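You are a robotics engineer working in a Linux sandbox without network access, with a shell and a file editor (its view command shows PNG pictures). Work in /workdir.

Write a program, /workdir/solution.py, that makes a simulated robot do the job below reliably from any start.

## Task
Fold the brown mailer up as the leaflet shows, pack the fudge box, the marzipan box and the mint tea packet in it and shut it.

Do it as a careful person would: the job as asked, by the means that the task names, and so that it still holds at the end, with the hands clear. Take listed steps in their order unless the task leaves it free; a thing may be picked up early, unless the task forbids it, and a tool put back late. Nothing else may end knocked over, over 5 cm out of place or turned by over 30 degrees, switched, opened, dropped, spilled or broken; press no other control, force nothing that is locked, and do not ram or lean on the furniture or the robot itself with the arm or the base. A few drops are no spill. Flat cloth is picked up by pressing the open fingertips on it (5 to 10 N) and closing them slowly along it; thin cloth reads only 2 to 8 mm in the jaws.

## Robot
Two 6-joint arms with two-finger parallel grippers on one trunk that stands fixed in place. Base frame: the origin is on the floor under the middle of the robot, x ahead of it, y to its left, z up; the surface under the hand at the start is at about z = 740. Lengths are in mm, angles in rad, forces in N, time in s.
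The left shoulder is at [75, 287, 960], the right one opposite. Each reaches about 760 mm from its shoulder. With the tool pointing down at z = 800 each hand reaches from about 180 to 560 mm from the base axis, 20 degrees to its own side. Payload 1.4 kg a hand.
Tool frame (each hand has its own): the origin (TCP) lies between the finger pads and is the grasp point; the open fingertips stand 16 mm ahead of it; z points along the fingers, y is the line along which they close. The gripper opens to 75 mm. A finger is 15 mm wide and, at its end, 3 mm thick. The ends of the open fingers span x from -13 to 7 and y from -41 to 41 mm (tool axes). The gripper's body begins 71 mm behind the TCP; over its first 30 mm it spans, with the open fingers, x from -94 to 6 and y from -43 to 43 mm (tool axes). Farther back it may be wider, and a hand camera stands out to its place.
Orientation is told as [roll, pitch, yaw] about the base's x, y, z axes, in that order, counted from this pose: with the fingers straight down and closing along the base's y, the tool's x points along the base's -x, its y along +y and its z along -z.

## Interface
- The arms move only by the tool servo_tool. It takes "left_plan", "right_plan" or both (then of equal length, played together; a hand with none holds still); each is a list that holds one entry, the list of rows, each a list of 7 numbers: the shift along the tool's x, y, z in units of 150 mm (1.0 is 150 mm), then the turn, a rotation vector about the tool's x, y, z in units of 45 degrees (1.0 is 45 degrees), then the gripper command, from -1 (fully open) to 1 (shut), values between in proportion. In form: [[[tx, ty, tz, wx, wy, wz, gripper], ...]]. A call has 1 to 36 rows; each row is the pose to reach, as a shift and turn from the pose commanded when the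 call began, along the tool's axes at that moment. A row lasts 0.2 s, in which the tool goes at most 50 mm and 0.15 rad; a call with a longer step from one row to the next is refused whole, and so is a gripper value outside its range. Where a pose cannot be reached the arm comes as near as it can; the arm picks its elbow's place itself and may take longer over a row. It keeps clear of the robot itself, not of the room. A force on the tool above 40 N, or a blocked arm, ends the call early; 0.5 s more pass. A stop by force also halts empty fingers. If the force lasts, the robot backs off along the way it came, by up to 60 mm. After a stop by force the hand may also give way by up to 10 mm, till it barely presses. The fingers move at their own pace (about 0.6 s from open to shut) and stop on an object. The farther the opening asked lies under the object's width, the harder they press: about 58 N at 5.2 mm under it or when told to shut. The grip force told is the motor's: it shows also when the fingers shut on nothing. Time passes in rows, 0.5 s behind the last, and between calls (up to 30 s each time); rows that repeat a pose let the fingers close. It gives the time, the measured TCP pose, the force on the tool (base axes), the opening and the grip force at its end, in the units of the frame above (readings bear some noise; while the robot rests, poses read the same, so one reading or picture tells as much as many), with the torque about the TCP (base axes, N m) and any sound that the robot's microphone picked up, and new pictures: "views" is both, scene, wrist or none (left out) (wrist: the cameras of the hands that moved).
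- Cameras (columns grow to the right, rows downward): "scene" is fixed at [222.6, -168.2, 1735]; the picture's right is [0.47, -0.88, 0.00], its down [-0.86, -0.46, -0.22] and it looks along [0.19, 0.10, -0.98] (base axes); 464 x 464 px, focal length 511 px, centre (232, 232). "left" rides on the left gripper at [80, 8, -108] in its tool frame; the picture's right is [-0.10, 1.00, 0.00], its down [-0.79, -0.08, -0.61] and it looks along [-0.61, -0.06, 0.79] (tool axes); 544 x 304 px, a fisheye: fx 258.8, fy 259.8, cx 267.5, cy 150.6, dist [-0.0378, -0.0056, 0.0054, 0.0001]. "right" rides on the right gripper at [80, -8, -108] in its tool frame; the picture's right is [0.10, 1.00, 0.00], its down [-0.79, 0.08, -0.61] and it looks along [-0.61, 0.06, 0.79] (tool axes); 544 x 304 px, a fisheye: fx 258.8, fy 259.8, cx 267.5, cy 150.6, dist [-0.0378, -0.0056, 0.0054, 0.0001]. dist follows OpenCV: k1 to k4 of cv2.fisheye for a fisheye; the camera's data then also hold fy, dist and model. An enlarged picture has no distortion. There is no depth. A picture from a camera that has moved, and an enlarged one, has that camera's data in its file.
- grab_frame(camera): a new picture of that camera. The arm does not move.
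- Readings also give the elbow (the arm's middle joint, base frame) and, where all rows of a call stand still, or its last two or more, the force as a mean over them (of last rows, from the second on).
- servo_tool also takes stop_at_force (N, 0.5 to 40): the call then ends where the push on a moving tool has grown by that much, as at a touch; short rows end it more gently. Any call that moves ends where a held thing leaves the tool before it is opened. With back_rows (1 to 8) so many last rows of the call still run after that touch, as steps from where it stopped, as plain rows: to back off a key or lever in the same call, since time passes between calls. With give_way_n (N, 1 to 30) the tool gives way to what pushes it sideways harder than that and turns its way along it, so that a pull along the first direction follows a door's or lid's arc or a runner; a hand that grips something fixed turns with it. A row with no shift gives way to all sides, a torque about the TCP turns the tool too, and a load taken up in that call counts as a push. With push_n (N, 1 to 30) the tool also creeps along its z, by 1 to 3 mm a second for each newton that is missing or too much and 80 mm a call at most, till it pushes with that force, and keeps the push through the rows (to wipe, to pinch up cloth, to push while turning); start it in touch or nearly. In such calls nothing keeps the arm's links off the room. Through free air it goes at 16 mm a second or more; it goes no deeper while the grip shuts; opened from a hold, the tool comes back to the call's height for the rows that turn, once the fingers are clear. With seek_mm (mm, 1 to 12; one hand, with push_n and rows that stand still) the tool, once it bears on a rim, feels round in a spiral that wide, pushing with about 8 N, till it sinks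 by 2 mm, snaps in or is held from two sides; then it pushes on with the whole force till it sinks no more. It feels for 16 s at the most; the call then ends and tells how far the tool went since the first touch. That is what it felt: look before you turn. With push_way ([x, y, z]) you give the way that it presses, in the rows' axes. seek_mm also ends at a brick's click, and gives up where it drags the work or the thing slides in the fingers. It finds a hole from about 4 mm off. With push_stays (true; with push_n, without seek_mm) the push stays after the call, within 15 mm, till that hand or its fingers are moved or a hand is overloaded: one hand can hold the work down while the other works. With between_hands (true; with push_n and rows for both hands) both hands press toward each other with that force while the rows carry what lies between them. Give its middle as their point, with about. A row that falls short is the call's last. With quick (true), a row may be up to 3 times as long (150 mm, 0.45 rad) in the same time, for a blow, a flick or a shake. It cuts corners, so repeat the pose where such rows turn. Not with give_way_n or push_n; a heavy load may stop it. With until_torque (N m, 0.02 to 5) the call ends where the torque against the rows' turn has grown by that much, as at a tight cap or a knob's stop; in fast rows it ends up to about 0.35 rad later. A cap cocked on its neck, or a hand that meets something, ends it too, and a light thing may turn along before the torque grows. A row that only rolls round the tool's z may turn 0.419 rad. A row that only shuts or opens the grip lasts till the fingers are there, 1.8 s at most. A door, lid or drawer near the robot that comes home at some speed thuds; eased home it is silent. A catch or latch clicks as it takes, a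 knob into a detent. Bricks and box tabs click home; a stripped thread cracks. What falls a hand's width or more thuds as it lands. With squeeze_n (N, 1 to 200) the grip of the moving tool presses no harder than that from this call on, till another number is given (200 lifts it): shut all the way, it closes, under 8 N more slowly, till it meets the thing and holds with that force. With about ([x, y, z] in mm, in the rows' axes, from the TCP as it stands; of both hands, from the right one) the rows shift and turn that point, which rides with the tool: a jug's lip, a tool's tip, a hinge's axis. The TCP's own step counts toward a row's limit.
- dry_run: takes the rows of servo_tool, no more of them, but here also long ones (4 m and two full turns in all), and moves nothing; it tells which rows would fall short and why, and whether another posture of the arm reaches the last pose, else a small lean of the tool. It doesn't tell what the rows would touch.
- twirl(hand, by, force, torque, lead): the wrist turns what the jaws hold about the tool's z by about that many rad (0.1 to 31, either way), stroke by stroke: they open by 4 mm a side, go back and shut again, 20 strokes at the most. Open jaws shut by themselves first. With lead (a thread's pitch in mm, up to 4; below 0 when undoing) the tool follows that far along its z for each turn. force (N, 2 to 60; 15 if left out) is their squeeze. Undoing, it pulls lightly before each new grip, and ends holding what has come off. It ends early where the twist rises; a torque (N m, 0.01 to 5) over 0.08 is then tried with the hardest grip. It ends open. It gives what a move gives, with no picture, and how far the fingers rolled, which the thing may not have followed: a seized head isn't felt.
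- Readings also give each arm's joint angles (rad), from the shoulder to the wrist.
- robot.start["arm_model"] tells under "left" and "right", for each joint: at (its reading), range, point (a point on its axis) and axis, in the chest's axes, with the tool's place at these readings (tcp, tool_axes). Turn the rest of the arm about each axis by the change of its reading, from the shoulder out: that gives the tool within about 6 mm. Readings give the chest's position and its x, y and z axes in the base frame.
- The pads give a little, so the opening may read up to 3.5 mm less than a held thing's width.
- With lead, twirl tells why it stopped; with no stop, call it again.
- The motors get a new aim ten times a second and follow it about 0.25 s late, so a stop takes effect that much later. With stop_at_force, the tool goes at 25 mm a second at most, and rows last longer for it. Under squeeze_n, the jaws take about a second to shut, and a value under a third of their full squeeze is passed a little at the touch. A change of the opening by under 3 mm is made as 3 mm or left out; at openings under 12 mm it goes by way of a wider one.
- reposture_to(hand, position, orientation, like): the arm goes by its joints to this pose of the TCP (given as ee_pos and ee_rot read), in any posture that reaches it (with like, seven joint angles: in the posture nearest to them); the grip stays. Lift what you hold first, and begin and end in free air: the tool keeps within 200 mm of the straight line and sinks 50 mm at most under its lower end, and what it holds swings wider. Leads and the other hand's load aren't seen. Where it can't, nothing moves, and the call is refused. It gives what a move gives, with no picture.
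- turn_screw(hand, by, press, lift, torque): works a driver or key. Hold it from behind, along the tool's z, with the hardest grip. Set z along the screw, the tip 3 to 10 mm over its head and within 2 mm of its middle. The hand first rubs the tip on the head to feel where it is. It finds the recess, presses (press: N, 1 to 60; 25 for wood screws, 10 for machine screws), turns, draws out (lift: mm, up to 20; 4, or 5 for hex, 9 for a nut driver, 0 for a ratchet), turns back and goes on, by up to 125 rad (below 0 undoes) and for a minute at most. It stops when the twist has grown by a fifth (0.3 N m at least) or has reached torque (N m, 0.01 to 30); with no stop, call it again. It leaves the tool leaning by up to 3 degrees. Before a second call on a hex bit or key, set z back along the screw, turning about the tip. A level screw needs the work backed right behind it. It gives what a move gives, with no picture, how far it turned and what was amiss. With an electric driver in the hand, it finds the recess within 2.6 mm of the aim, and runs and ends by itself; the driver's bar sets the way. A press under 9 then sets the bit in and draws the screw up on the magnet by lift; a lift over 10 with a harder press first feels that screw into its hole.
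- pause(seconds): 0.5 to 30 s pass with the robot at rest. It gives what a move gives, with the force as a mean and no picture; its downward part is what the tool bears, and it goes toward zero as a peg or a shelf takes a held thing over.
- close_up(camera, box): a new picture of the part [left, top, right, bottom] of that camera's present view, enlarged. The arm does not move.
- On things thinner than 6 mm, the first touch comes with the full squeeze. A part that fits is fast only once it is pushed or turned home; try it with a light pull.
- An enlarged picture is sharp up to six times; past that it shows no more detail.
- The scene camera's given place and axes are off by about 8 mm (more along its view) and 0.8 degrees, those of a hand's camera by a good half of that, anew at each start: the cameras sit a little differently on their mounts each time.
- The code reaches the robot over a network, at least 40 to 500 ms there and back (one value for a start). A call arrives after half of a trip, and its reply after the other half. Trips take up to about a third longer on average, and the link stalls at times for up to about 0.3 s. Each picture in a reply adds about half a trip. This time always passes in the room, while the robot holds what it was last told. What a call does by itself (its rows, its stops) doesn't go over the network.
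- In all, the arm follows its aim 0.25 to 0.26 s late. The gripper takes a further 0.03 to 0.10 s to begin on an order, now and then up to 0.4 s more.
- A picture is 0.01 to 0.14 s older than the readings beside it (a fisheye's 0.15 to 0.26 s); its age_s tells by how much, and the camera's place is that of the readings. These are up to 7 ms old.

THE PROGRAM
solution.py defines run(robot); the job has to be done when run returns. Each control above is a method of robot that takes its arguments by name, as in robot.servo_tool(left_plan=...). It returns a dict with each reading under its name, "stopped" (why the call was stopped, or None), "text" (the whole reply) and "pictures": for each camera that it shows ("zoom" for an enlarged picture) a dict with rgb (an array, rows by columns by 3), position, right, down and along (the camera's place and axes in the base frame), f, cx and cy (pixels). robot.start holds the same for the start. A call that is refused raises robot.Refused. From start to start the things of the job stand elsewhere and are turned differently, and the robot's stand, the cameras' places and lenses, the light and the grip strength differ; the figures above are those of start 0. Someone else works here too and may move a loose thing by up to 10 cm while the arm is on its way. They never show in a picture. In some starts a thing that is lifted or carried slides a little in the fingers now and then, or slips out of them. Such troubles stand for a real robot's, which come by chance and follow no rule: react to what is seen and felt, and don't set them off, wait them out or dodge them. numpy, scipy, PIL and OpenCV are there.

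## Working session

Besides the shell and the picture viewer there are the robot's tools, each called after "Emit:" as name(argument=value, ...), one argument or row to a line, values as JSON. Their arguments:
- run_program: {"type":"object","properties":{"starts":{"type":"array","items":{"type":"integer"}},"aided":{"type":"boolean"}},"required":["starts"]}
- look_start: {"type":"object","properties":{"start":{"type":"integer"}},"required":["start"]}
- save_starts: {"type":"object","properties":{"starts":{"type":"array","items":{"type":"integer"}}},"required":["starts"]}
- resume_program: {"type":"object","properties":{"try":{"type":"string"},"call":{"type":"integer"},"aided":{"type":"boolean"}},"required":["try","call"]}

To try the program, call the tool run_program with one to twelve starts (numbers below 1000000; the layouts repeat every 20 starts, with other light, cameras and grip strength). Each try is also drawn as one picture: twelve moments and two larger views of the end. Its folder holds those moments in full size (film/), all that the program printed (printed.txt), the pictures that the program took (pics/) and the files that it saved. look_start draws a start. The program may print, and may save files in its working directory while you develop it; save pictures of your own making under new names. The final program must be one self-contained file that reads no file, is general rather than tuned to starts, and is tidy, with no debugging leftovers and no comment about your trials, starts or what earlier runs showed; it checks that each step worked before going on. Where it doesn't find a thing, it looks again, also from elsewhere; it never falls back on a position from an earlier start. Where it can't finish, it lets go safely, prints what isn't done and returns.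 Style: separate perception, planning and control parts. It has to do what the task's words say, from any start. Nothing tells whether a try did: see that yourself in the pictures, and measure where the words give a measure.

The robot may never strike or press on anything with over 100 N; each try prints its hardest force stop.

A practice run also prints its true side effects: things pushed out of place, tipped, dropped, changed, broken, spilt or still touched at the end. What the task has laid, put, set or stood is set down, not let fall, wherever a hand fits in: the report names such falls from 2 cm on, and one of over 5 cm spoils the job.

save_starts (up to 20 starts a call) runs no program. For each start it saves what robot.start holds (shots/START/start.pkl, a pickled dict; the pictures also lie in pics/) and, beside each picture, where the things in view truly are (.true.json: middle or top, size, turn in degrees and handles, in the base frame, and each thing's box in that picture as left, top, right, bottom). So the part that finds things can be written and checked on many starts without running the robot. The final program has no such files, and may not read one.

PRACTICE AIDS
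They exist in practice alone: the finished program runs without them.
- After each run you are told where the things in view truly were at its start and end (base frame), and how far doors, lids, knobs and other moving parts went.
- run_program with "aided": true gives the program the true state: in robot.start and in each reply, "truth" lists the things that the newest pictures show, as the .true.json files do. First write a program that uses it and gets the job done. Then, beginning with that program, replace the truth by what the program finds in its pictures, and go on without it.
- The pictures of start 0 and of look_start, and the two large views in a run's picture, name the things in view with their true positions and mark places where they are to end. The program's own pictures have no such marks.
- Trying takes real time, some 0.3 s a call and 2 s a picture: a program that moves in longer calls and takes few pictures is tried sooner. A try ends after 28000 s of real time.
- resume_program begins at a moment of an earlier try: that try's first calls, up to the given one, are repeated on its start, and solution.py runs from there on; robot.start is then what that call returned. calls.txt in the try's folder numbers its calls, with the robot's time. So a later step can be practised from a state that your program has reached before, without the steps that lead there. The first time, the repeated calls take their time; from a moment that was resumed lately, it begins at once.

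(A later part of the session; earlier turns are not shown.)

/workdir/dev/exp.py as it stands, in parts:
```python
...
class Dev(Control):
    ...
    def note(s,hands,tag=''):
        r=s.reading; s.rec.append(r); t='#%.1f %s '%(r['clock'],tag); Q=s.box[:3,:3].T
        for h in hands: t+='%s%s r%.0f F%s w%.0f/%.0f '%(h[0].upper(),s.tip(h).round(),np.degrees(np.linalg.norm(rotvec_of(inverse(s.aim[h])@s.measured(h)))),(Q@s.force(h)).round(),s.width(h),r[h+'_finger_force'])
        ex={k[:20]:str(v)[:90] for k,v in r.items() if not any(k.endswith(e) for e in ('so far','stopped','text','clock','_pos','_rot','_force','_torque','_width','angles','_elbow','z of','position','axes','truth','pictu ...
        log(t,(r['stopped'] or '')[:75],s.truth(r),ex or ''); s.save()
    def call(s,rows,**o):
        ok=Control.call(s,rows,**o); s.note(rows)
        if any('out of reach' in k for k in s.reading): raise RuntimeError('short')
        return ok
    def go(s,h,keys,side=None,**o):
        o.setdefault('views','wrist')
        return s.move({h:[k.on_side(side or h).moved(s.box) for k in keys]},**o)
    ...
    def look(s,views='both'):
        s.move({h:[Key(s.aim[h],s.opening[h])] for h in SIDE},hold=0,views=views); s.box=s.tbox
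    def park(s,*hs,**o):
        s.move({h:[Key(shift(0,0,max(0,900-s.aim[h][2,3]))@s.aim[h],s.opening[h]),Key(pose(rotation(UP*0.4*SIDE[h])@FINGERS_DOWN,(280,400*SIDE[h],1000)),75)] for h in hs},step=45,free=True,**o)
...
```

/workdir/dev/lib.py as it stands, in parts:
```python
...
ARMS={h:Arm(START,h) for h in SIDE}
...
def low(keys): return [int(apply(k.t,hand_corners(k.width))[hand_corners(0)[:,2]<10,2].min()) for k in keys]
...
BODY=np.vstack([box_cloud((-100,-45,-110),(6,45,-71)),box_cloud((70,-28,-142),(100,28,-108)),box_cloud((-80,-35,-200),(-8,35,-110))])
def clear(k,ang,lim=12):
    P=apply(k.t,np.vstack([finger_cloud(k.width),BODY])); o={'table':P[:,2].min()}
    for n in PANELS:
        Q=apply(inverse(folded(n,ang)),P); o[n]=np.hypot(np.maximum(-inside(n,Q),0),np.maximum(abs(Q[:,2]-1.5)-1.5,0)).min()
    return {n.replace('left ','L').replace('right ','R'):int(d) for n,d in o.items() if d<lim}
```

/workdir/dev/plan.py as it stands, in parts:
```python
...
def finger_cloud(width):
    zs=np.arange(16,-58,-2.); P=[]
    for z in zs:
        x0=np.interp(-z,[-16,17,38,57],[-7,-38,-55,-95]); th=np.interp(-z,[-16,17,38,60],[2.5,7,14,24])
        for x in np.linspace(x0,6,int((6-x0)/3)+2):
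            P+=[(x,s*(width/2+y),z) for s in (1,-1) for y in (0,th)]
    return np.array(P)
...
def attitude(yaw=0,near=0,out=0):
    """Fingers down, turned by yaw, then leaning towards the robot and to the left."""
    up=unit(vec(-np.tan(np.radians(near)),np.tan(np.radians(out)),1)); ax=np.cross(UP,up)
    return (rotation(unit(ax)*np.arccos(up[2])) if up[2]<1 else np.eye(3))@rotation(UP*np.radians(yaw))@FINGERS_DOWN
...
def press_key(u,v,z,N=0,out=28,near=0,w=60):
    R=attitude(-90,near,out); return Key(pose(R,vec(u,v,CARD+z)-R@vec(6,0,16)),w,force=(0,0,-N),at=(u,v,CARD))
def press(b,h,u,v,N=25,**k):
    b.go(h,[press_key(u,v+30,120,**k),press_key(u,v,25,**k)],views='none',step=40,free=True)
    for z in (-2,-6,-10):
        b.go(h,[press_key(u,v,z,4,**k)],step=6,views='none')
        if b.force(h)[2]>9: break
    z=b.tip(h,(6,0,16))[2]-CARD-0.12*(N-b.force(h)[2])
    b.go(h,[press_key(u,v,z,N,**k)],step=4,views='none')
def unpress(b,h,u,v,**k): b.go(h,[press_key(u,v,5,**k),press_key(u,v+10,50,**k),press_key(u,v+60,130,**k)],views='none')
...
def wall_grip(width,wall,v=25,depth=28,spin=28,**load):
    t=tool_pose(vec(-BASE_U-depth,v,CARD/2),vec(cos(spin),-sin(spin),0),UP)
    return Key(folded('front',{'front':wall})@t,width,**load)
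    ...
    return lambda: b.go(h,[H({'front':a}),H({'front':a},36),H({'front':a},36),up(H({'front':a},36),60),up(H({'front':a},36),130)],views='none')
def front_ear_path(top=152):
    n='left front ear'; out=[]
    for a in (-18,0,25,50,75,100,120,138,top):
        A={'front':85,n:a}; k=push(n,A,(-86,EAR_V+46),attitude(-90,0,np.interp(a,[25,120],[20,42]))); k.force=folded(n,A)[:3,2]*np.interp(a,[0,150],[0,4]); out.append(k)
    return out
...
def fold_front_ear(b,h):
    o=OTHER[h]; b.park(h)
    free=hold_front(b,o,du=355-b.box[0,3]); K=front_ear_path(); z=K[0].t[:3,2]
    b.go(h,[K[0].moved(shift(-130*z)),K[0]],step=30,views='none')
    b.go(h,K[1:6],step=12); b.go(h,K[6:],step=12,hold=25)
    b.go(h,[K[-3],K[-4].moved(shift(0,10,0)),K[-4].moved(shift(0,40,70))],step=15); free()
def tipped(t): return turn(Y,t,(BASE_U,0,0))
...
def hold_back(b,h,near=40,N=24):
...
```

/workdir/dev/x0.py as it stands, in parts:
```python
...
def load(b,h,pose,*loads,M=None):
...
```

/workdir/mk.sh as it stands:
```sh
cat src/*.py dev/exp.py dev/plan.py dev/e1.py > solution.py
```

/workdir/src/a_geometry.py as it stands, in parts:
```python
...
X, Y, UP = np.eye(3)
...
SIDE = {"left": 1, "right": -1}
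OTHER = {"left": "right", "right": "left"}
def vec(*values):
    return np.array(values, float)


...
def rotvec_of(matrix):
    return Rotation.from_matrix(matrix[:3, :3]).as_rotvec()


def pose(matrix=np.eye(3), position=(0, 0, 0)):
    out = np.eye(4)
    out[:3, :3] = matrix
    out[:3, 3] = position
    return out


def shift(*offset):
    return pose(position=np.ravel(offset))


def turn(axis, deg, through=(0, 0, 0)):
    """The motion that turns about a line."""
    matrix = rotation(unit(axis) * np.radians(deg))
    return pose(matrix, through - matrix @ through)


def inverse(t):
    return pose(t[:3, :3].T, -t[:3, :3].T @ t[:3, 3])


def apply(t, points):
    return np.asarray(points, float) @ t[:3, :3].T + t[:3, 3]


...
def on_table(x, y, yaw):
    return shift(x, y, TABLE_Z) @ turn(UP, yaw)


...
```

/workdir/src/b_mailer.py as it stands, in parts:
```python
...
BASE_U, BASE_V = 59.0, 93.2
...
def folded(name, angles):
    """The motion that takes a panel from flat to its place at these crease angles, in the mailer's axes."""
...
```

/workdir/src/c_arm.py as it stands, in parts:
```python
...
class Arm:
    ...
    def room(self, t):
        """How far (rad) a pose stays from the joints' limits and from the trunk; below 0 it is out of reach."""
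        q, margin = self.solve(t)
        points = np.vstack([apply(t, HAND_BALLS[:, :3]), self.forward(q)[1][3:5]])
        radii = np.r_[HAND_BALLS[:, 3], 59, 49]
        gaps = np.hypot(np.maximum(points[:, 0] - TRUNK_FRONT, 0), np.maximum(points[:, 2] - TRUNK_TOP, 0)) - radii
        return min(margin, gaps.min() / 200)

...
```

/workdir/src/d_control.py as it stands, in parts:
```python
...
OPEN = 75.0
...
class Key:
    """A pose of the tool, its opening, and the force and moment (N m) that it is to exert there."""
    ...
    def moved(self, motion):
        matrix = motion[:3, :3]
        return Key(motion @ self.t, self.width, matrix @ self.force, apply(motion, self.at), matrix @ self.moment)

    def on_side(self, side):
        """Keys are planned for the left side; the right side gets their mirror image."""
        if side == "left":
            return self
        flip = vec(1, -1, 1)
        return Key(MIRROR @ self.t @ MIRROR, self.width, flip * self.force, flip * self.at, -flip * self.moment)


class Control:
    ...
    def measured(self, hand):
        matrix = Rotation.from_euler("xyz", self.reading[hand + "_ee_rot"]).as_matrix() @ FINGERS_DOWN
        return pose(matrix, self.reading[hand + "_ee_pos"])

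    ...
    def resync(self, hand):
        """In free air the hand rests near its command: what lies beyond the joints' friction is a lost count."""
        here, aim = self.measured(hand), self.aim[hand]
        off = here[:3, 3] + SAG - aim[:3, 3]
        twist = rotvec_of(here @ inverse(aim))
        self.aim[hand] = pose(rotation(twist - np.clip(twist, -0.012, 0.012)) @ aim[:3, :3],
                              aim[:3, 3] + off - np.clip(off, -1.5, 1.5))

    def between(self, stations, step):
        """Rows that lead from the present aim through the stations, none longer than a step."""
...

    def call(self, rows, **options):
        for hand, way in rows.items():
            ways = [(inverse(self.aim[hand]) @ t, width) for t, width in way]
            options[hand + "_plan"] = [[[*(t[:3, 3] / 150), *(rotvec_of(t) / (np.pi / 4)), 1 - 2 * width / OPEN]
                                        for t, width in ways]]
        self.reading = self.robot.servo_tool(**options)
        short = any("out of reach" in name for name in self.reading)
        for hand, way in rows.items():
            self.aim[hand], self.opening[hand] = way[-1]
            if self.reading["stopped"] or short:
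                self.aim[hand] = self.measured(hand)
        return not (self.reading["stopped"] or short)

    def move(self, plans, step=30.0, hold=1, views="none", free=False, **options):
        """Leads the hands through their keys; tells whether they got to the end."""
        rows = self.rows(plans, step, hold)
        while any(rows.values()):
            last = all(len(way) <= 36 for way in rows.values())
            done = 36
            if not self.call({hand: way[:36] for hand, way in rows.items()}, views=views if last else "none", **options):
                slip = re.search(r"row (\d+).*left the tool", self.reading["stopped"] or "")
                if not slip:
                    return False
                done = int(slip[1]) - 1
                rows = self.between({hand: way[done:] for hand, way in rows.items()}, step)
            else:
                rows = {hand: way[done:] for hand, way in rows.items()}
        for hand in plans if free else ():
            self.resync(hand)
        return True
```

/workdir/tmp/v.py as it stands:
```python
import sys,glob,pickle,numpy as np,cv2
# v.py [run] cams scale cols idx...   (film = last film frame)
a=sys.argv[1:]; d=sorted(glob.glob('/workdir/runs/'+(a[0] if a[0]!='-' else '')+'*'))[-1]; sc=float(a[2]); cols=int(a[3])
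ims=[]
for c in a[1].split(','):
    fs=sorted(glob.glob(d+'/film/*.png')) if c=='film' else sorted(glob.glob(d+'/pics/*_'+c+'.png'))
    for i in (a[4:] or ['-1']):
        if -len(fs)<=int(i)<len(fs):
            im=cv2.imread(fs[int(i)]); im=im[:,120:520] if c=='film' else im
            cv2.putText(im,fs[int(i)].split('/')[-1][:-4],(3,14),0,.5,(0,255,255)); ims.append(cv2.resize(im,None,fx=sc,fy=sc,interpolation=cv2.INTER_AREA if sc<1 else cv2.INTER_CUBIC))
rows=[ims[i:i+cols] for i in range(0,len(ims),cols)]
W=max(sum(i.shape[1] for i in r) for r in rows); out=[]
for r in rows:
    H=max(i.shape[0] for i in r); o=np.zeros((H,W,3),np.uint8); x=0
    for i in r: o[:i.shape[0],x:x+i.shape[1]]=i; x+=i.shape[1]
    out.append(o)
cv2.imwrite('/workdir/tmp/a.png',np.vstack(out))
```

```bash
cd /workdir; ./lg "" 260
```

```text
resume 0.5 060_
120 L[17 90 20] r11 F[0 1 18] w2/52 R[3 -435 243] r1 F[-1 0 0] w75/0 M[346 31 741]-9 t0
121 L[20 92 22] r10 F[-4 -1 23] w2/52 M[346 31 742]-9 t0 back=87
122 R[28 -245 22] r0 F[0 0 3] w0/40 M[346 31 742]-9 t0
123 L[19 97 22] r11 F[-2 -1 22] w2/52 Lbe=88 Lout=8 M[347 32 754]-9 t8
124 R[27 -209 24] r1 F[4 0 -3] w0/40 M[347 32 754]-9 t8
125 L[20 89 22] r10 F[-4 5 22] w2/52 Lout=1 M[347 30 742]-9 t0 Rin=5 Rout=11 Rtop=6
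126 R[10 -140 80] r1 F[2 -2 -2] w46/0 Lbe=90 M[345 32 741]-11 t0 Rout=70
127 R[2 -107 86] r1 F[1 -2 4] w60/0 M[345 32 741]-11 t0 Rbe=90 Rout=90
128 R[-1 -87 81] r1 F[-2 -6 4] w60/0 M[344 33 742]-11 t0 Rin=13 Rtop=22
129 R[1 -76 68] r4 F[-1 -3 5] w57/1 M[344 33 741]-11 t0 Rbe=92 Rtop=46
130 R[-4 -79 57] r5 F[2 1 0] w46/1 M[343 34 741]-12 t0 Rbe=90 Rfe=98 Rin=16 Rtop=70
131 R[-7 -83 51] r6 F[0 -3 4] w36/1 M[343 34 741]-12 t0 Rfe=92 Rin=60 Rtop=58
132 R[-7 -80 46] r2 F[-1 -4 9] w28/3 M[343 34 741]-12 t0 Rfe=94 Rin=85 Rout=90 Rtop=51
133 R[-4 -81 41] r0 F[-1 -4 4] w25/10 stopped in row 4 (right hand): the held thing left the tool; the commanded M[344 34 741]-12 t0 Rbe=93 Rin=103 Rtop=45 {'stopped in row 4 (ri': 'the held thing left the tool; the commanded pose is now the measured one'}
134 R[-3 -75 39] r9 F[-1 -6 12] w25/8 Lbe=93 M[346 38 741]-12 t0 Rbe=92 Rin=106
135 R[5 -59 38] r17 F[-7 -16 27] w19/28 Lbe=97 M[358 54 744]-12 t2 Rbe=90 Rin=113 back=90
136 R[9 -72 34] r6 F[-10 0 26] w10/44 M[359 54 744]-12 t2 Rin=124 Rtop=52
137 M[359 53 745]-12 t2 Rtop=55
138 L[38 102 31] r16 F[1 7 8] w2/52 R[10 -73 34] r5 F[-8 2 26] w9/41 M[359 53 745]-12 t2
```

```bash
cd /workdir; cat > tmp/t.py <<'E'
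exec(open('/workdir/dev/lib.py').read())
a=ARMS['left']
def keys(spin,v,top,flip=False):
    out=[]
    for tilt,w in ((44,0),(22,37),(3,72),(3,110),(3,top)):
        k=Key(tipped(tilt)@wall_grip(0,w,v,32,spin).t,0)
        if flip: k.t=k.t@turn(UP,180)
        out.append(k)
    return out
for spin in (0,20,35,50,60):
  for flip in (0,1):
    print('spin',spin,'flip',flip,'low',low(keys(spin,50,150,flip)), 'first',[round(a.room(k.moved(on_table(350,0,0)).t),2) for k in keys(spin,50,150,flip)[:3]])
    for y in (-40,30,100):
        print('  y',y,[max([t for t in range(100,166,3) if a.room(keys(spin,50,t,flip)[-1].moved(on_table(x,y,0)).t)>0.02] or [0]) for x in (290,310,330,350,370)])
E
python3 tmp/t.py
```

```text
spin 0 flip 0 low [123, 97, 68, 64, 21] first [np.float64(0.1), np.float64(0.07), np.float64(0.16)]
  y -40 [127, 124, 121, 118, 115]
  y 30 [133, 130, 127, 124, 121]
  y 100 [139, 136, 133, 130, 127]
spin 0 flip 1 low [123, 97, 68, 64, 21] first [np.float64(-0.42), np.float64(-0.45), np.float64(-0.36)]
  y -40 [136, 133, 130, 0, 0]
  y 30 [139, 136, 133, 130, 127]
  y 100 [142, 139, 136, 133, 130]
spin 20 flip 0 low [120, 94, 64, 61, 18] first [np.float64(0.08), np.float64(0.06), np.float64(0.15)]
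  y -40 [142, 139, 136, 133, 127]
  y 30 [145, 142, 139, 133, 130]
  y 100 [145, 142, 139, 136, 133]
spin 20 flip 1 low [105, 84, 54, 50, 3] first [np.float64(-0.08), np.float64(-0.18), np.float64(-0.16)]
  y -40 [151, 145, 142, 139, 136]
  y 30 [151, 148, 145, 139, 136]
  y 100 [151, 148, 145, 139, 136]
spin 35 flip 0 low [115, 89, 59, 56, 12] first [np.float64(0.09), np.float64(0.06), np.float64(0.16)]
  y -40 [154, 148, 145, 142, 139]
  y 30 [151, 148, 145, 142, 139]
  y 100 [151, 145, 142, 139, 136]
spin 35 flip 1 low [82, 61, 37, 32, -11] first [np.float64(0.07), np.float64(-0.03), np.float64(-0.06)]
  y -40 [160, 157, 154, 151, 145]
  y 30 [160, 157, 151, 148, 145]
  y 100 [157, 154, 151, 145, 142]
spin 50 flip 0 low [87, 61, 34, 29, -1] first [np.float64(0.1), np.float64(0.07), np.float64(0.16)]
  y -40 [163, 160, 157, 154, 151]
  y 30 [160, 154, 151, 148, 145]
  y 100 [154, 151, 148, 142, 139]
spin 50 flip 1 low [58, 32, 6, 0, -27] first [np.float64(0.13), np.float64(0.05), np.float64(-0.01)]
  y -40 [163, 163, 163, 160, 157]
  y 30 [163, 163, 160, 157, 154]
  y 100 [163, 163, 157, 154, 148]
spin 60 flip 0 low [68, 37, 7, 3, -13] first [np.float64(0.06), np.float64(0.09), np.float64(0.18)]
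  y -40 [163, 163, 163, 163, 160]
  y 30 [163, 160, 157, 154, 151]
  y 100 [157, 154, 151, 145, 142]
spin 60 flip 1 low [42, 12, -14, -20, -37] first [np.float64(0.11), np.float64(0.05), np.float64(-0.02)]
  y -40 [0, 0, 163, 163, 163]
  y 30 [163, 163, 163, 163, 160]
  y 100 [163, 163, 163, 157, 154]
```

```bash
cd /workdir
./lg 055 150 | tail -12; ./lg 056 150 | head -5; cat runs/056_start5/calls.txt | head -3; tail -3 runs/055_start5/calls.txt
```

```text
77 R[-1 -437 244] r1 F[0 0 1] w75/0 M[343 34 742]-8 t0
78 L[111 42 73] r3 F[-7 3 1] w0/36 M[343 34 742]-8 t0
79 L[158 42 10] r1 F[-7 3 3] w0/36 M[362 32 783]-8 t44
80 L[162 42 136] r1 F[1 0 -3] w0/36 M[362 32 783]-8 t44
81 L[-90 59 145] r1 F[0 -1 2] w45/0 M[362 32 783]-8 t44
82 L[-49 37 102] r1 F[-4 3 2] w45/0 M[362 32 783]-8 t44
83 L[-48 35 104] r1 F[-3 3 2] w2/52 M[360 32 782]-8 t42
84 L[-70 36 37] r3 F[-2 2 3] w2/51 M[342 36 744]-7 t2 front=72
85 L[-34 33 27] r1 F[-3 2 6] w2/52 M[349 31 741]-7 t0 front=132
86 L[-71 36 35] r3 F[1 0 1] w2/52 M[332 35 742]-9 t0 front=85
87 L[-76 57 99] r1 F[0 -2 -3] w36/0 M[338 33 741]-9 t0 front=76
88 L[-77 58 98] r1 F[0 -1 -3] w36/0 R[18 -436 244] r1 F[0 0 1] w75/0 M[338 33 741]-9 t0
resume 0.2 055_
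89 L[-77 58 98] r1 F[0 -1 -4] w36/0 R[18 -436 244] r1 F[1 -1 -0] w75/0 M[338 33 741]-9 t0
90 L[-110 353 243] r1 F[-5 -3 -3] w75/0 M[338 33 741]-9 t0
91 R[-79 -53 77] r0 F[-3 -4 1] w36/0 M[338 33 741]-9 t0
92 R[-67 -26 31] r0 F[-2 -4 2] w36/0 M[338 33 741]-9 t0
1 2.2 s servo_tool
2 6.2 s servo_tool
3 7.6 s servo_tool
86 227.2 s servo_tool
87 229.2 s servo_tool
88 229.9 s servo_tool
```

```bash
cd /workdir; cat >> dev/plan.py <<'E'
def wall_push(a,v=40,d=50,gap=0):
    F=folded('front',{'front':a}); R=attitude(-90,np.interp(a,[70,110],[14,0]),28); n=F[:3,2]
    p=apply(F,(-BASE_U-d,v,-gap-2)); M=np.interp(a,[76,132,155],[0,750,900])
    return Key(pose(R,p-R@vec(3,0,16)),0,force=n*M/d*(gap==0),at=p)
def overfold_front(b,h,top=148):
    o=OTHER[h]; a=b.ang['front']; hk=dict(w=36,out=25,near=0); k=wall_push(a,gap=12)
    b.go(h,[Key(k.t@shift(0,0,-90),0)],free=True,views='none')
    press(b,o,24,40,N=24,**hk)
    b.go(h,[k],step=15,views='none')
    b.go(h,[wall_push(t) for t in (a,90,105,120,135)],step=10)
    b.go(h,[wall_push(top)],step=10,hold=25)
    b.go(h,[wall_push(t) for t in (125,105,88)]+[wall_push(80,gap=8),Key(wall_push(80,gap=8).t@shift(0,0,-90),0)],step=12)
    unpress(b,o,24,40,**hk); b.box=b.tbox
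E
sed -i 's/du=355-b.box/du=365-b.box/; s/def front_ear_path(top=152)/def front_ear_path(top=138)/; s/for a in (-18,0,25,50,75,100,120,138,top)/for a in (-18,0,25,50,75,100,115,128,top)/' dev/plan.py
cat > dev/e1.py <<'E'
def main(b):
    b.look(); overfold_front(b,'left'); b.look()
    fold_front_ear(b,'left'); fold_front_ear(b,'right')
    b.park('right'); b.look(); hold_back(b,'left')
    b.look()
E
sh mk.sh
```

```text
(no output)
```

Emit:
resume_program(
  try="055_start5",
  call=88,
  aided=true,
)

```text
start 5: the program ran to its end; ended at 345 s after 40 calls; force stops 4, the hardest at 50 N; side effects: gift box left back ear is still touched; gift box left front ear is still touched; picture: runs/066_start5/film.png
truly, at the start (base frame, mm): brown mailer middle [386.0, 24.0, 741.0], turned -97.0 degrees; fudge box middle [598.0, 234.0, 749.0], turned -13.0 degrees; brown mailer inside top [390.0, 23.0, 743.0], turned -97.0 degrees; marzipan box middle [415.0, -254.0, 749.0], turned -15.0 degrees; mint tea packet middle [544.0, -218.0, 749.0], turned 103.0 degrees; waste strainer middle [361.0, 481.0, 765.0], turned -90.0 degrees; waste bowl middle [361.0, 571.0, 780.0], turned -90.0 degrees; brown mailer right inner wall middle [362.0, -169.0, 741.0], turned to 0.0 degrees (shut 90.0, open 0.0); brown mailer right front ear middle [283.0, -80.0, 741.0], turned to -0.0 degrees (shut 90.0, open 0.0); brown mailer right wall top middle [366.0, -135.0, 741.0], turned to 0.0 degrees (shut 90.0, open 0.0); brown mailer right outer wall middle [370.0, -100.0, 741.0], turned to -0.0 degrees (shut 90.0, open 0.0); thumb screw middle [451.0, 481.0, 779.0], turned -90.0 degrees; brown mailer right back ear middle [460.0, -103.0, 741.0], turned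 to 0.0 degrees (shut 90.0, open 0.0); waste gasket middle [451.0, 571.0, 765.0], turned -90.0 degrees; brown mailer front wall middle [297.0, 35.0, 741.0], turned to 0.0 degrees (shut 90.0, open 0.0); long slat middle [461.0, -353.0, 770.0], turned -180.0 degrees
truly, at the end (base frame, mm): brown mailer middle [486.0, -22.0, 748.0], turned -121.0 degrees; fudge box middle [598.0, 234.0, 749.0], turned -13.0 degrees; brown mailer inside top [489.0, -24.0, 750.0], turned -121.0 degrees; marzipan box middle [444.0, -271.0, 749.0], turned -32.0 degrees; mint tea packet middle [545.0, -219.0, 749.0], turned 102.0 degrees; brown mailer left back ear middle [583.0, 28.0, 794.0], turned to 83.8 degrees (shut 90.0, open 0.0); brown mailer left outer wall middle [550.0, 85.0, 750.0], turned to 0.8 degrees (shut 90.0, open 0.0); brown mailer left front ear middle [496.0, 78.0, 780.0], turned to 86.4 degrees (shut 90.0, open 0.0); brown mailer left wall top middle [568.0, 115.0, 751.0], turned to -0.1 degrees (shut 90.0, open 0.0); brown mailer left inner wall middle [585.0, 145.0, 751.0], turned to -0.1 degrees (shut 90.0, open 0.0); brown mailer back wall middle [554.0, -63.0, 778.0], turned to 45.1 degrees (shut 90.0, open 0.0); brown mailer left lid wing middle [657.0, -2.0, 847.0], turned to 0.1 degrees (shut 90.0, open 0.0); brown mailer front wall middle [427.0, 13.0, 772.0], turned to 77.5 degrees (shut 90.0, open 0.0); brown mailer lid middle [602.0, -92.0, 846.0], turned to -0.3 degrees (shut 90.0, open 0.0); brown mailer right back ear middle [489.0, -130.0, 792.0], turned to 87.4 degrees (shut 90.0, open 0.0); brown mailer right outer wall middle [422.0, -129.0, 747.0], turned to 0.5 degrees (shut 90.0, open 0.0)
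truly, parts that move: brown mailer right inner wall turns from 90 (shut) to 0 (open) degrees: 0 at the start, -0.5 to 1.3 on the way, -0.5 at the end; brown mailer right front ear turns from 90 (shut) to 0 (open) degrees: -0 at the start, -0.7 to 3.4 on the way, 1.5 at the end; brown mailer right wall top turns from 90 (shut) to 0 (open) degrees: 0 at the start, -0.8 to 1.3 on the way, -0.8 at the end; brown mailer right outer wall turns from 90 (shut) to 0 (open) degrees: -0 at the start, -0 to 2.1 on the way, 0.5 at the end; brown mailer right back ear turns from 90 (shut) to 0 (open) degrees: 0 at the start, 0 to 87.8 on the way, 87.4 at the end; brown mailer front wall turns from 90 (shut) to 0 (open) degrees: 0 at the start, 0 to 127.7 on the way, 77.5 at the end; brown mailer left front ear turns from 90 (shut) to 0 (open) degrees: 0 at the start, -0.4 to 150.1 on the way, 86.4 at the end; brown mailer left outer wall turns from 90 (shut) to 0 (open) degrees: 0.3 at the start, -0.1 to 0.8 on the way, 0.8 at the end
```

```bash
cd /workdir; ./lg "" 130
```

```text
resume 0.2 055_
89 L[-77 58 98] r1 F[0 -1 -4] w36/0 R[18 -436 244] r1 F[1 -1 -0] w75/0 M[338 33 741]-9 t0
90 L[-99 79 126] r1 F[3 -3 0] w0/38 M[338 33 741]-9 t0
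91 R[24 -34 36] r1 F[-1 -1 2] w36/0 M[338 33 741]-9 t0
92 R[20 -37 4] r0 F[-4 -8 21] w36/0 M[338 33 741]-9 t0
93 R[17 -42 -3] r5 F[0 -5 30] w36/0 M[338 33 741]-9 t0
94 L[-90 36 48] r1 F[0 1 3] w0/37 M[338 33 741]-9 t0
95 L[-27 32 55] r0 F[0 5 14] w0/0 stopped in row 15 (left hand): the force on the tool passed its limit at 48 M[338 33 741]-9 t0 f
96 L[-25 32 54] r0 F[-1 4 13] w0/0 stopped in row 5 (left hand): the force on the tool passed its limit at 50 M[338 33 741]-9 t0 f
97 L[-94 80 124] r1 F[0 -2 -4] w0/0 M[338 33 741]-8 t0 front=77
98 R[36 -84 150] r8 F[4 5 -2] w36/0 M[338 33 741]-9 t0
99 L[-94 80 124] r1 F[-1 0 -3] w0/0 R[36 -84 150] r8 F[3 4 -0] w36/0 M[338 33 741]-9 t0
100 L[-115 352 243] r1 F[-4 -2 -3] w74/0 M[338 33 741]-9 t0
101 R[-65 -31 93] r6 F[-2 -4 0] w36/0 M[338 33 741]-9 t0
102 R[-51 0 50] r7 F[-2 -4 3] w36/0 M[339 34 742]-9 t0
103 R[-50 2 51] r7 F[-3 -4 2] w2/51 M[356 25 747]-15 t3 Rout=2 front=73
104 R[-66 -12 47] r9 F[-3 -5 1] w2/52 M[373 0 742]-21 t1 front=86
105 L[-88 135 24] r1 F[0 0 3] w0/40 M[373 0 742]-21 t0
106 L[-20 93 29] r3 F[0 1 2] w0/40 Lfe=93 M[374 -2 742]-22 t0
107 L[-38 61 25] r2 F[4 2 -3] w0/40 Lfe=150 M[374 -2 742]-22 t0
108 L[-19 124 99] r1 F[0 -1 -3] w0/40 Lfe=87 M[374 -2 742]-22 t0
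109 R[-88 -51 173] r8 F[3 5 -0] w37/0 M[387 11 741]-26 t0 back=40 front=72
110 R[36 -408 222] r8 F[-3 1 -2] w75/0 M[387 11 741]-26 t0
111 L[-86 51 71] r1 F[0 1 2] w36/0 M[387 11 741]-26 t0
112 L[-72 26 23] r1 F[-3 2 2] w36/0 M[427 -20 771]-26 t29 front=62
113 L[-68 27 24] r1 F[-1 0 3] w0/40 M[428 -21 772]-26 t31
114 L[-183 35 18] r1 F[-2 0 -0] w0/40 M[428 -21 772]-26 t31
115 R[-87 -130 27] r1 F[0 -2 2] w0/40 M[428 -21 772]-26 t31
116 R[-15 -84 37] r1 F[-1 -2 4] w0/40 M[485 -27 772]-30 t31 Rfe=3 Rin=0 Rtop=-1 back=45 front=76
117 R[-32 -55 34] r1 F[-2 -4 2] w0/40 M[490 -20 770]-32 t29 Rfe=2
118 R[-12 -121 106] r1 F[-1 1 -4] w0/40 M[489 -27 772]-30 t30
119 L[-167 75 128] r2 F[1 0 -4] w36/0 M[489 -27 772]-30 t30
120 R[32 -404 242] r1 F[-5 0 -2] w75/0 M[489 -27 772]-30 t30
121 L[-168 75 129] r2 F[1 -2 -2] w36/0 R[31 -404 242] r1 F[-4 0 -2] w75/0 M[489 -27 772]-30 t30
122 L[54 97 93] r1 F[1 1 2] w30/0 M[489 -27 772]-30 t30
123 L[53 95 43] r1 F[0 1 2] w30/0 M[489 -27 772]-30 t30
124 L[54 94 43] r1 F[-9 0 3] w2/52 Lbe=82 M[486 -20 770]-34 t28
125 L[28 94 27] r16 F[9 1 24] w2/52 Lbe=84 M[486 -22 745]-31 t3 front=78
126 L[35 95 43] r0 F[-2 -1 19] w2/23 stopped in row 4 (left hand): the force on the tool passed its limit at 45 M[486 -22 746]-31
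127 L[34 95 46] r0 F[-2 0 22] w2/52 stopped in row 7 (left hand): the force on the tool passed its limit at 46 M[486 -22 748]-31 t
128 L[38 94 46] r0 F[-2 0 22] w2/52 R[16 -428 243] r1 F[-2 0 -1] w75/0 M[486 -22 748]-31 t5
```

```bash
cd /workdir; ./lg "" 330 | sed -n 8,9p; python3 tmp/v.py - left 1.2 2 1 2
```

```text
95 L[-27 32 55] r0 F[0 5 14] w0/0 stopped in row 15 (left hand): the force on the tool passed its limit at 48 M[338 33 741]-9 t0 front=126 {'stopped in row 15 (l': 'the force on the tool passed its limit at 48 N (the readings are from after the stop) (han'}
96 L[-25 32 54] r0 F[-1 4 13] w0/0 stopped in row 5 (left hand): the force on the tool passed its limit at 50 M[338 33 741]-9 t0 front=128 {'stopped in row 5 (le': 'the force on the tool passed its limit at 50 N (the readings are from after the stop) (han'}
```

View /workdir/tmp/a.png

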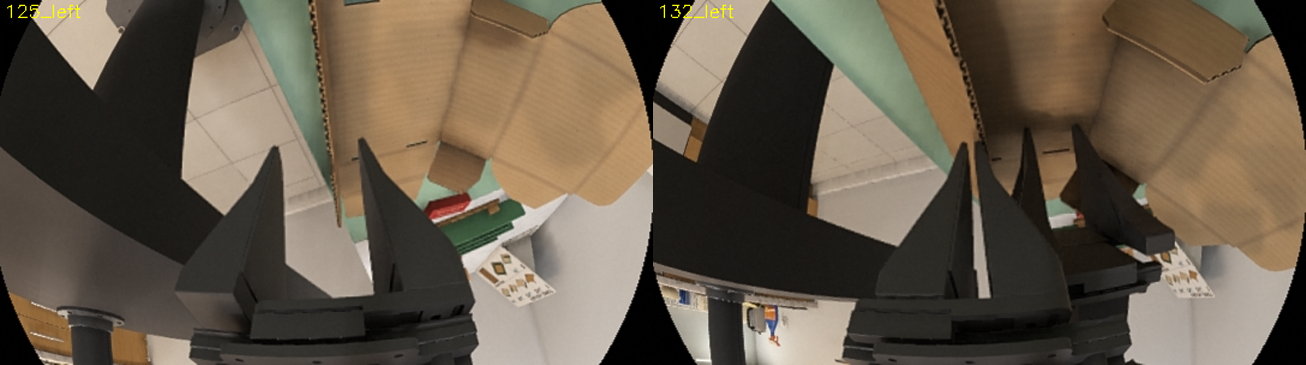

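```bash
cd /workdir; python3 - <<'E'
s=open('src/d_control.py').read()
old=s[s.index("    def call(self"):]
new='''    def call(self, rows, **options):
        for hand, way in rows.items():
            ways = [(inverse(self.aim[hand]) @ t, width) for t, width in way]
            options[hand + "_plan"] = [[[*(t[:3, 3] / 150), *(rotvec_of(t) / (np.pi / 4)), 1 - 2 * width / OPEN]
                                        for t, width in ways]]
        self.reading = self.robot.servo_tool(**options)
        for hand, way in rows.items():
            self.aim[hand], self.opening[hand] = way[-1]
        short = [hand for hand in rows if hand + " hand out of reach" in self.reading]
        for hand in SIDE if self.reading["stopped"] else short:
            self.aim[hand] = self.measured(hand)
        return not (self.reading["stopped"] or short)

    def move(self, plans, step=30.0, hold=1, views="none", free=False, **options):
        """Leads the hands through their keys; tells whether they got to the end."""
        rows = self.rows(plans, step, hold)
        standing = {hand: [(self.aim[hand], self.opening[hand])] for hand in SIDE if hand not in plans}
        while any(rows.values()):
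            last = all(len(way) <= 36 for way in rows.values())
            if self.call({hand: way[:36] for hand, way in rows.items()}, views=views if last else "none", **options):
                rows = {hand: way[36:] for hand, way in rows.items()}
                continue
            slip = re.search(r"row (\\d+).*left the tool", self.reading["stopped"] or "")
            if not slip:
                return False
            rows = self.between({**standing, **{hand: way[int(slip[1]) - 1:] for hand, way in rows.items()}}, step)
        for hand in plans if free else ():
            self.resync(hand)
        return True
'''
open('src/d_control.py','w').write(s.replace(old,new))
s=open('dev/plan.py').read()
s=s.replace("hk=dict(w=36,out=25,near=0); k=wall_push","hk=dict(w=24,out=25,near=0); k=wall_push").replace("press(b,o,24,40,N=24,**hk)","press(b,o,42,35,N=24,**hk)").replace("    unpress(b,o,24,40,**hk)","    unpress(b,o,42,35,**hk)").replace("def wall_push(a,v=40,d=50","def wall_push(a,v=32,d=46")
open('dev/plan.py','w').write(s)
s=open('dev/exp.py').read()
s=s.replace("        if any('out of reach' in k for k in s.reading): raise RuntimeError('short')\n","        if any('out of reach' in k for k in s.reading): raise RuntimeError('short')\n        if 'passed its limit' in (s.reading['stopped'] or ''): raise RuntimeError('force')\n")
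s=s.replace("if not any(k.endswith(e) for e in","if not k.startswith('stopped') and not any(k.endswith(e) for e in").replace("(r['stopped'] or '')[:75]","(r['stopped'] or '').replace('the force on the tool passed its ','')[11:48]")
open('dev/exp.py','w').write(s)
E
grep -h "out of re" runs/061*/log.txt | cut -c1-200;  python3 -c "
import pickle
s,rec=pickle.load(open('/workdir/runs/061_start5/rec.pkl','rb')); print([k for k in rec[-1] if 'reach' in k])"; sh mk.sh
```

```text
#324.0  R[  -6. -247.   54.] r0 F[ 1. -1.  3.] w0/40   M[346.  31. 741.]-9 t0 {'right hand out of re': "row 11 (row 11: the arm would meet the robot's body; short by 4.0 mm and 0.0 rad)"}
    if any('out of reach' in k for k in s.reading): raise RuntimeError('short')
['right hand out of reach, approached as far as the arm can']
```

Emit:
resume_program(
  try="055_start5",
  call=88,
  aided=true,
)

```text
start 5: the program ran to its end; ended at 349 s after 40 calls; force stops 0; side effects: gift box left back ear is still touched; picture: runs/067_start5/film.png
truly, at the start (base frame, mm): brown mailer middle [386.0, 24.0, 741.0], turned -97.0 degrees; fudge box middle [598.0, 234.0, 749.0], turned -13.0 degrees; brown mailer inside top [390.0, 23.0, 743.0], turned -97.0 degrees; marzipan box middle [415.0, -254.0, 749.0], turned -15.0 degrees; mint tea packet middle [544.0, -218.0, 749.0], turned 103.0 degrees; waste strainer middle [361.0, 481.0, 765.0], turned -90.0 degrees; waste bowl middle [361.0, 571.0, 780.0], turned -90.0 degrees; brown mailer right inner wall middle [362.0, -169.0, 741.0], turned to 0.0 degrees (shut 90.0, open 0.0); brown mailer right front ear middle [283.0, -80.0, 741.0], turned to -0.0 degrees (shut 90.0, open 0.0); brown mailer right wall top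 middle [366.0, -135.0, 741.0], turned to 0.0 degrees (shut 90.0, open 0.0); brown mailer right outer wall middle [370.0, -100.0, 741.0], turned to -0.0 degrees (shut 90.0, open 0.0); thumb screw middle [451.0, 481.0, 779.0], turned -90.0 degrees; brown mailer right back ear middle [460.0, -103.0, 741.0], turned to 0.0 degrees (shut 90.0, open 0.0); waste gasket middle [451.0, 571.0, 765.0], turned -90.0 degrees; brown mailer front wall middle [297.0, 35.0, 741.0], turned to 0.0 degrees (shut 90.0, open 0.0); long slat middle [461.0, -353.0, 770.0], turned -180.0 degrees
truly, at the end (base frame, mm): brown mailer middle [360.0, 36.0, 741.0], turned -99.0 degrees; fudge box middle [598.0, 234.0, 749.0], turned -13.0 degrees; brown mailer inside top [363.0, 35.0, 743.0], turned -99.0 degrees; marzipan box middle [415.0, -254.0, 749.0], turned -15.0 degrees; mint tea packet middle [544.0, -218.0, 749.0], turned 103.0 degrees; brown mailer left back ear middle [405.0, 119.0, 771.0], turned to 90.2 degrees (shut 90.0, open 0.0); brown mailer left outer wall middle [379.0, 159.0, 742.0], turned to 0.1 degrees (shut 90.0, open 0.0); brown mailer left front ear middle [330.0, 131.0, 779.0], turned to 91.3 degrees (shut 90.0, open 0.0); brown mailer left wall top middle [385.0, 194.0, 742.0], turned to 0.1 degrees (shut 90.0, open 0.0); brown mailer left lid wing middle [429.0, 131.0, 863.0], turned to 0.1 degrees (shut 90.0, open 0.0); brown mailer back wall middle [417.0, 27.0, 773.0], turned to 92.3 degrees (shut 90.0, open 0.0); brown mailer left inner wall middle [390.0, 227.0, 742.0], turned to 0.0 degrees (shut 90.0, open 0.0); brown mailer front wall middle [291.0, 47.0, 771.0], turned to 70.5 degrees (shut 90.0, open 0.0); brown mailer lid middle [413.0, 27.0, 862.0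], turned to 0.1 degrees (shut 90.0, open 0.0); brown mailer right back ear middle [376.0, -59.0, 771.0], turned to 87.7 degrees (shut 90.0, open 0.0); brown mailer right front ear middle [301.0, -49.0, 779.0], turned to 83.8 degrees (shut 90.0, open 0.0)
truly, parts that move: brown mailer right inner wall turns from 90 (shut) to 0 (open) degrees: 0 at the start, 0 to 0 on the way, -0 at the end; brown mailer right front ear turns from 90 (shut) to 0 (open) degrees: -0 at the start, -0 to 144.8 on the way, 83.8 at the end; brown mailer right wall top turns from 90 (shut) to 0 (open) degrees: 0 at the start, 0 to 0 on the way, -0 at the end; brown mailer right outer wall turns from 90 (shut) to 0 (open) degrees: -0 at the start, -0 to 0.7 on the way, 0.7 at the end; brown mailer right back ear turns from 90 (shut) to 0 (open) degrees: 0 at the start, 0 to 87.8 on the way, 87.7 at the end; brown mailer front wall turns from 90 (shut) to 0 (open) degrees: 0 at the start, 0 to 91.8 on the way, 70.5 at the end; brown mailer left front ear turns from 90 (shut) to 0 (open) degrees: 0 at the start, 0 to 157.2 on the way, 91.3 at the end; brown mailer left outer wall turns from 90 (shut) to 0 (open) degrees: 0.3 at the start, 0 to 0.3 on the way, 0.1 at the end
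```

```bash
cd /workdir; ./lg "" 130
```

```text
resume 0.2 055_
89 L[-77 58 98] r1 F[0 -1 -4] w36/0 R[18 -436 244] r1 F[1 -1 -0] w75/0 M[338 33 741]-9 t0
90 L[-98 71 122] r1 F[3 -3 0] w0/38 M[338 33 741]-9 t0
91 R[42 -29 35] r1 F[-2 -3 1] w24/0 M[338 33 741]-9 t0
92 R[38 -32 4] r1 F[-3 -6 17] w24/1 M[338 33 741]-9 t0
93 R[35 -37 -3] r5 F[1 -2 29] w24/0 M[338 33 741]-8 t0
94 L[-89 29 43] r1 F[-2 3 3] w0/37 M[338 33 741]-8 t0
95 L[-8 24 41] r6 F[-17 4 12] w0/37 M[338 33 741]-8 t0
96 L[-13 25 36] r7 F[-20 10 32] w0/37 M[338 33 741]-8 t0
97 L[-93 71 123] r1 F[-1 -1 -3] w0/37 M[338 33 741]-8 t0 front=61
98 R[44 -87 131] r1 F[3 4 -0] w24/0 M[338 33 741]-8 t0
99 L[-92 72 123] r1 F[-1 -1 -2] w0/38 R[42 -88 131] r1 F[4 4 -0] w24/0 M[338 33 741]-8 t0
100 L[-106 354 243] r1 F[-5 -3 -3] w75/0 M[338 33 741]-8 t0
101 R[-97 -50 65] r1 F[0 -1 3] w36/0 M[338 33 741]-8 t0
102 R[-74 -23 24] r1 F[1 0 4] w36/0 M[338 33 741]-8 t0
103 R[-70 -22 25] r1 F[1 2 5] w2/52 M[338 34 742]-8 t0 front=69
104 R[-57 -26 21] r7 F[-3 -3 28] w2/52 M[371 32 742]-9 t0 front=92
105 L[-88 130 27] r1 F[-1 0 3] w0/33 M[371 32 742]-9 t0
106 L[-22 90 31] r2 F[0 3 3] w0/33 Lfe=99 M[371 32 742]-9 t0
107 L[-38 58 29] r1 F[2 2 -1] w0/33 Lfe=157 M[372 32 742]-9 t0
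108 L[-20 121 102] r1 F[0 -1 -3] w0/33 Lfe=91 M[372 32 742]-9 t0
109 R[-104 -76 132] r2 F[3 5 -1] w36/0 M[372 34 741]-9 t0 front=69
110 R[-19 -439 238] r2 F[-5 1 -3] w75/0 M[372 34 741]-9 t0
111 L[-93 49 72] r1 F[0 1 3] w36/0 M[372 34 741]-9 t0
112 L[-74 24 26] r1 F[-2 3 3] w36/0 M[372 34 741]-9 t0
113 L[-70 23 28] r1 F[1 1 1] w2/52 M[370 33 742]-9 t0
114 L[-70 27 25] r7 F[-1 2 22] w2/52 M[362 36 742]-8 t0 front=85
115 R[-87 -129 26] r1 F[0 -2 2] w0/40 M[362 36 742]-8 t0
116 R[-18 -89 32] r2 F[0 -1 3] w0/40 M[362 36 742]-8 t0 Rfe=103
117 R[-34 -57 32] r1 F[0 -2 2] w0/40 M[362 36 742]-8 t0 Rfe=145
118 R[-13 -122 104] r0 F[-1 1 -4] w0/40 M[362 36 742]-8 t0 Rfe=84
119 L[-109 84 134] r1 F[0 -1 -3] w36/0 M[360 35 741]-9 t0 front=70
120 R[-19 -441 241] r1 F[-5 0 -3] w75/0 M[360 35 741]-9 t0
121 L[-110 84 134] r1 F[-2 0 -2] w36/0 R[-19 -441 241] r1 F[-6 1 -3] w75/0 M[360 35 741]-9 t0
122 L[58 94 96] r1 F[0 1 3] w30/0 M[360 35 741]-9 t0
123 L[56 91 44] r1 F[-1 0 2] w30/0 M[360 35 741]-9 t0
124 L[56 91 43] r0 F[2 0 4] w2/52 M[360 35 742]-9 t0
125 L[25 89 26] r9 F[-4 3 20] w2/52 Lbe=90 M[360 36 742]-9 t0 back=84
126 L[16 91 18] r12 F[0 0 22] w2/23 M[360 36 741]-9 t0 back=92
127 L[17 90 18] r12 F[-3 2 22] w2/52 M[360 36 741]-9 t0
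128 L[17 89 18] r12 F[-3 1 21] w2/52 R[-9 -442 241] r1 F[-2 0 -0] w75/0 M[360 36 741]-9 t0
```

```bash
cd /workdir; python3 tmp/v.py - left 0.9 3 1 2 3; cat >> dev/lib.py <<'E'
from scipy.spatial import cKDTree
def gap(k1,k2):
    P,Q=[apply(k.t,np.vstack([finger_cloud(k.width),BODY])) for k in (k1,k2)]
    return int(cKDTree(P).query(Q)[0].min())
E
cat > tmp/t.py <<'E'
exec(open('/workdir/dev/lib.py').read())
for v,hv,out in ((32,35,25),(50,35,25),(60,45,28),(65,50,25)):
    H=press_key(42,hv,0,w=24,out=out).on_side('right')
    print(v,hv,out,[gap(wall_push(a,v),H) for a in (90,105,120,135,148)],clear(H,{'back':43,'right back ear':87,'front':148},20),clear(wall_push(148,v),{'back':43,'left back ear':87,'front':148},25))
E
python3 tmp/t.py
```

```text
32 35 25 [26, 5, 1, 2, 0] {'table': 3, 'base': 0, 'back': 1} {'base': 24}
50 35 25 [28, 8, 3, 2, 1] {'table': 3, 'base': 0, 'back': 1} {'base': 24}
60 45 28 [36, 23, 18, 9, 5] {'table': 3, 'base': 0, 'back': 1, 'Rback ear': 10} {'base': 24, 'Lfront ear': 22}
65 50 25 [38, 25, 20, 12, 9] {'table': 3, 'base': 0, 'back': 1, 'Rback ear': 10} {'base': 24, 'Lfront ear': 17}
```

View /workdir/tmp/a.png

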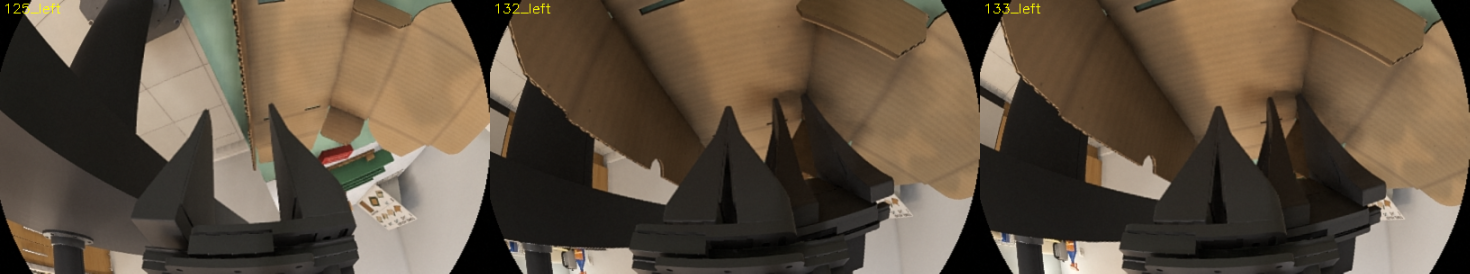

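```bash
cd /workdir; cat > tmp/t.py <<'E'
exec(open('/workdir/dev/lib.py').read())
a=ARMS['left']; A={'back':44,'left back ear':87,'right back ear':87}
for spin,v in ((20,35),(20,-20),(30,-45),(0,0)):
  for flip in (0,1):
    def K(t,d=32):
        k=wall_grip(0,t,v,d,spin)
        if flip: k.t=k.t@turn(UP,180)
        return k
    print(spin,v,flip,[(t,{n:d for n,d in clear(K(t),A,12).items() if n not in('front','base')}) for t in (132,140,148)])
    print('    ',[[max([t for t in range(100,166,2) if a.room(K(t).moved(on_table(x,y,0)).t)>0.02] or [0]) for x in (290,310,330)] for y in (-40,30,100)])
E
python3 tmp/t.py
```

```text
20 35 0 [(132, {}), (140, {'Lback ear': 6}), (148, {'back': 2, 'lid': 0, 'flap': 9, 'Lback ear': 4, 'Lwing': 0})]
     [[146, 142, 138], [148, 144, 142], [150, 146, 142]]
20 35 1 [(132, {'Lback ear': 0}), (140, {'Lback ear': 0}), (148, {'table': 5, 'back': 4, 'lid': 8, 'Lback ear': 0, 'Lwing': 0, 'Louter': 3, 'Ltop': 2, 'Linner': 5})]
     [[154, 150, 146], [154, 152, 148], [156, 152, 148]]
20 -20 0 [(132, {'Lback ear': 8}), (140, {'Lback ear': 0, 'Rback ear': 5}), (148, {'back': 2, 'lid': 0, 'flap': 9, 'Lback ear': 0, 'Rback ear': 4, 'Rwing': 4})]
     [[142, 138, 134], [146, 142, 140], [148, 144, 142]]
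20 -20 1 [(132, {'Lback ear': 0}), (140, {'Lback ear': 0}), (148, {'table': 5, 'back': 4, 'lid': 0, 'Lback ear': 0, 'Lwing': 0, 'Louter': 2})]
     [[152, 0, 0], [154, 150, 146], [156, 152, 148]]
30 -45 0 [(132, {'Lback ear': 6}), (140, {'Lback ear': 0, 'Rback ear': 5}), (148, {'back': 2, 'lid': 0, 'Lback ear': 0, 'Rback ear': 0, 'Rwing': 1})]
     [[150, 146, 142], [152, 150, 146], [152, 150, 146]]
30 -45 1 [(132, {'Lback ear': 0}), (140, {'table': 3, 'Lback ear': 0, 'Louter': 6}), (148, {'table': -6, 'back': 6, 'lid': 1, 'Lback ear': 0, 'Lwing': 3, 'Louter': 0})]
     [[0, 0, 0], [160, 158, 154], [160, 158, 154]]
0 0 0 [(132, {'Rback ear': 0}), (140, {'Rback ear': 0}), (148, {'back': 3, 'lid': 0, 'Lback ear': 3, 'Rback ear': 0, 'Rwing': 2})]
     [[126, 122, 118], [134, 130, 128], [140, 136, 134]]
0 0 1 [(132, {'Lback ear': 0}), (140, {'Lback ear': 0}), (148, {'back': 3, 'lid': 0, 'Lback ear': 0, 'Lwing': 2, 'Rback ear': 3})]
     [[0, 0, 0], [140, 138, 134], [144, 142, 138]]
```

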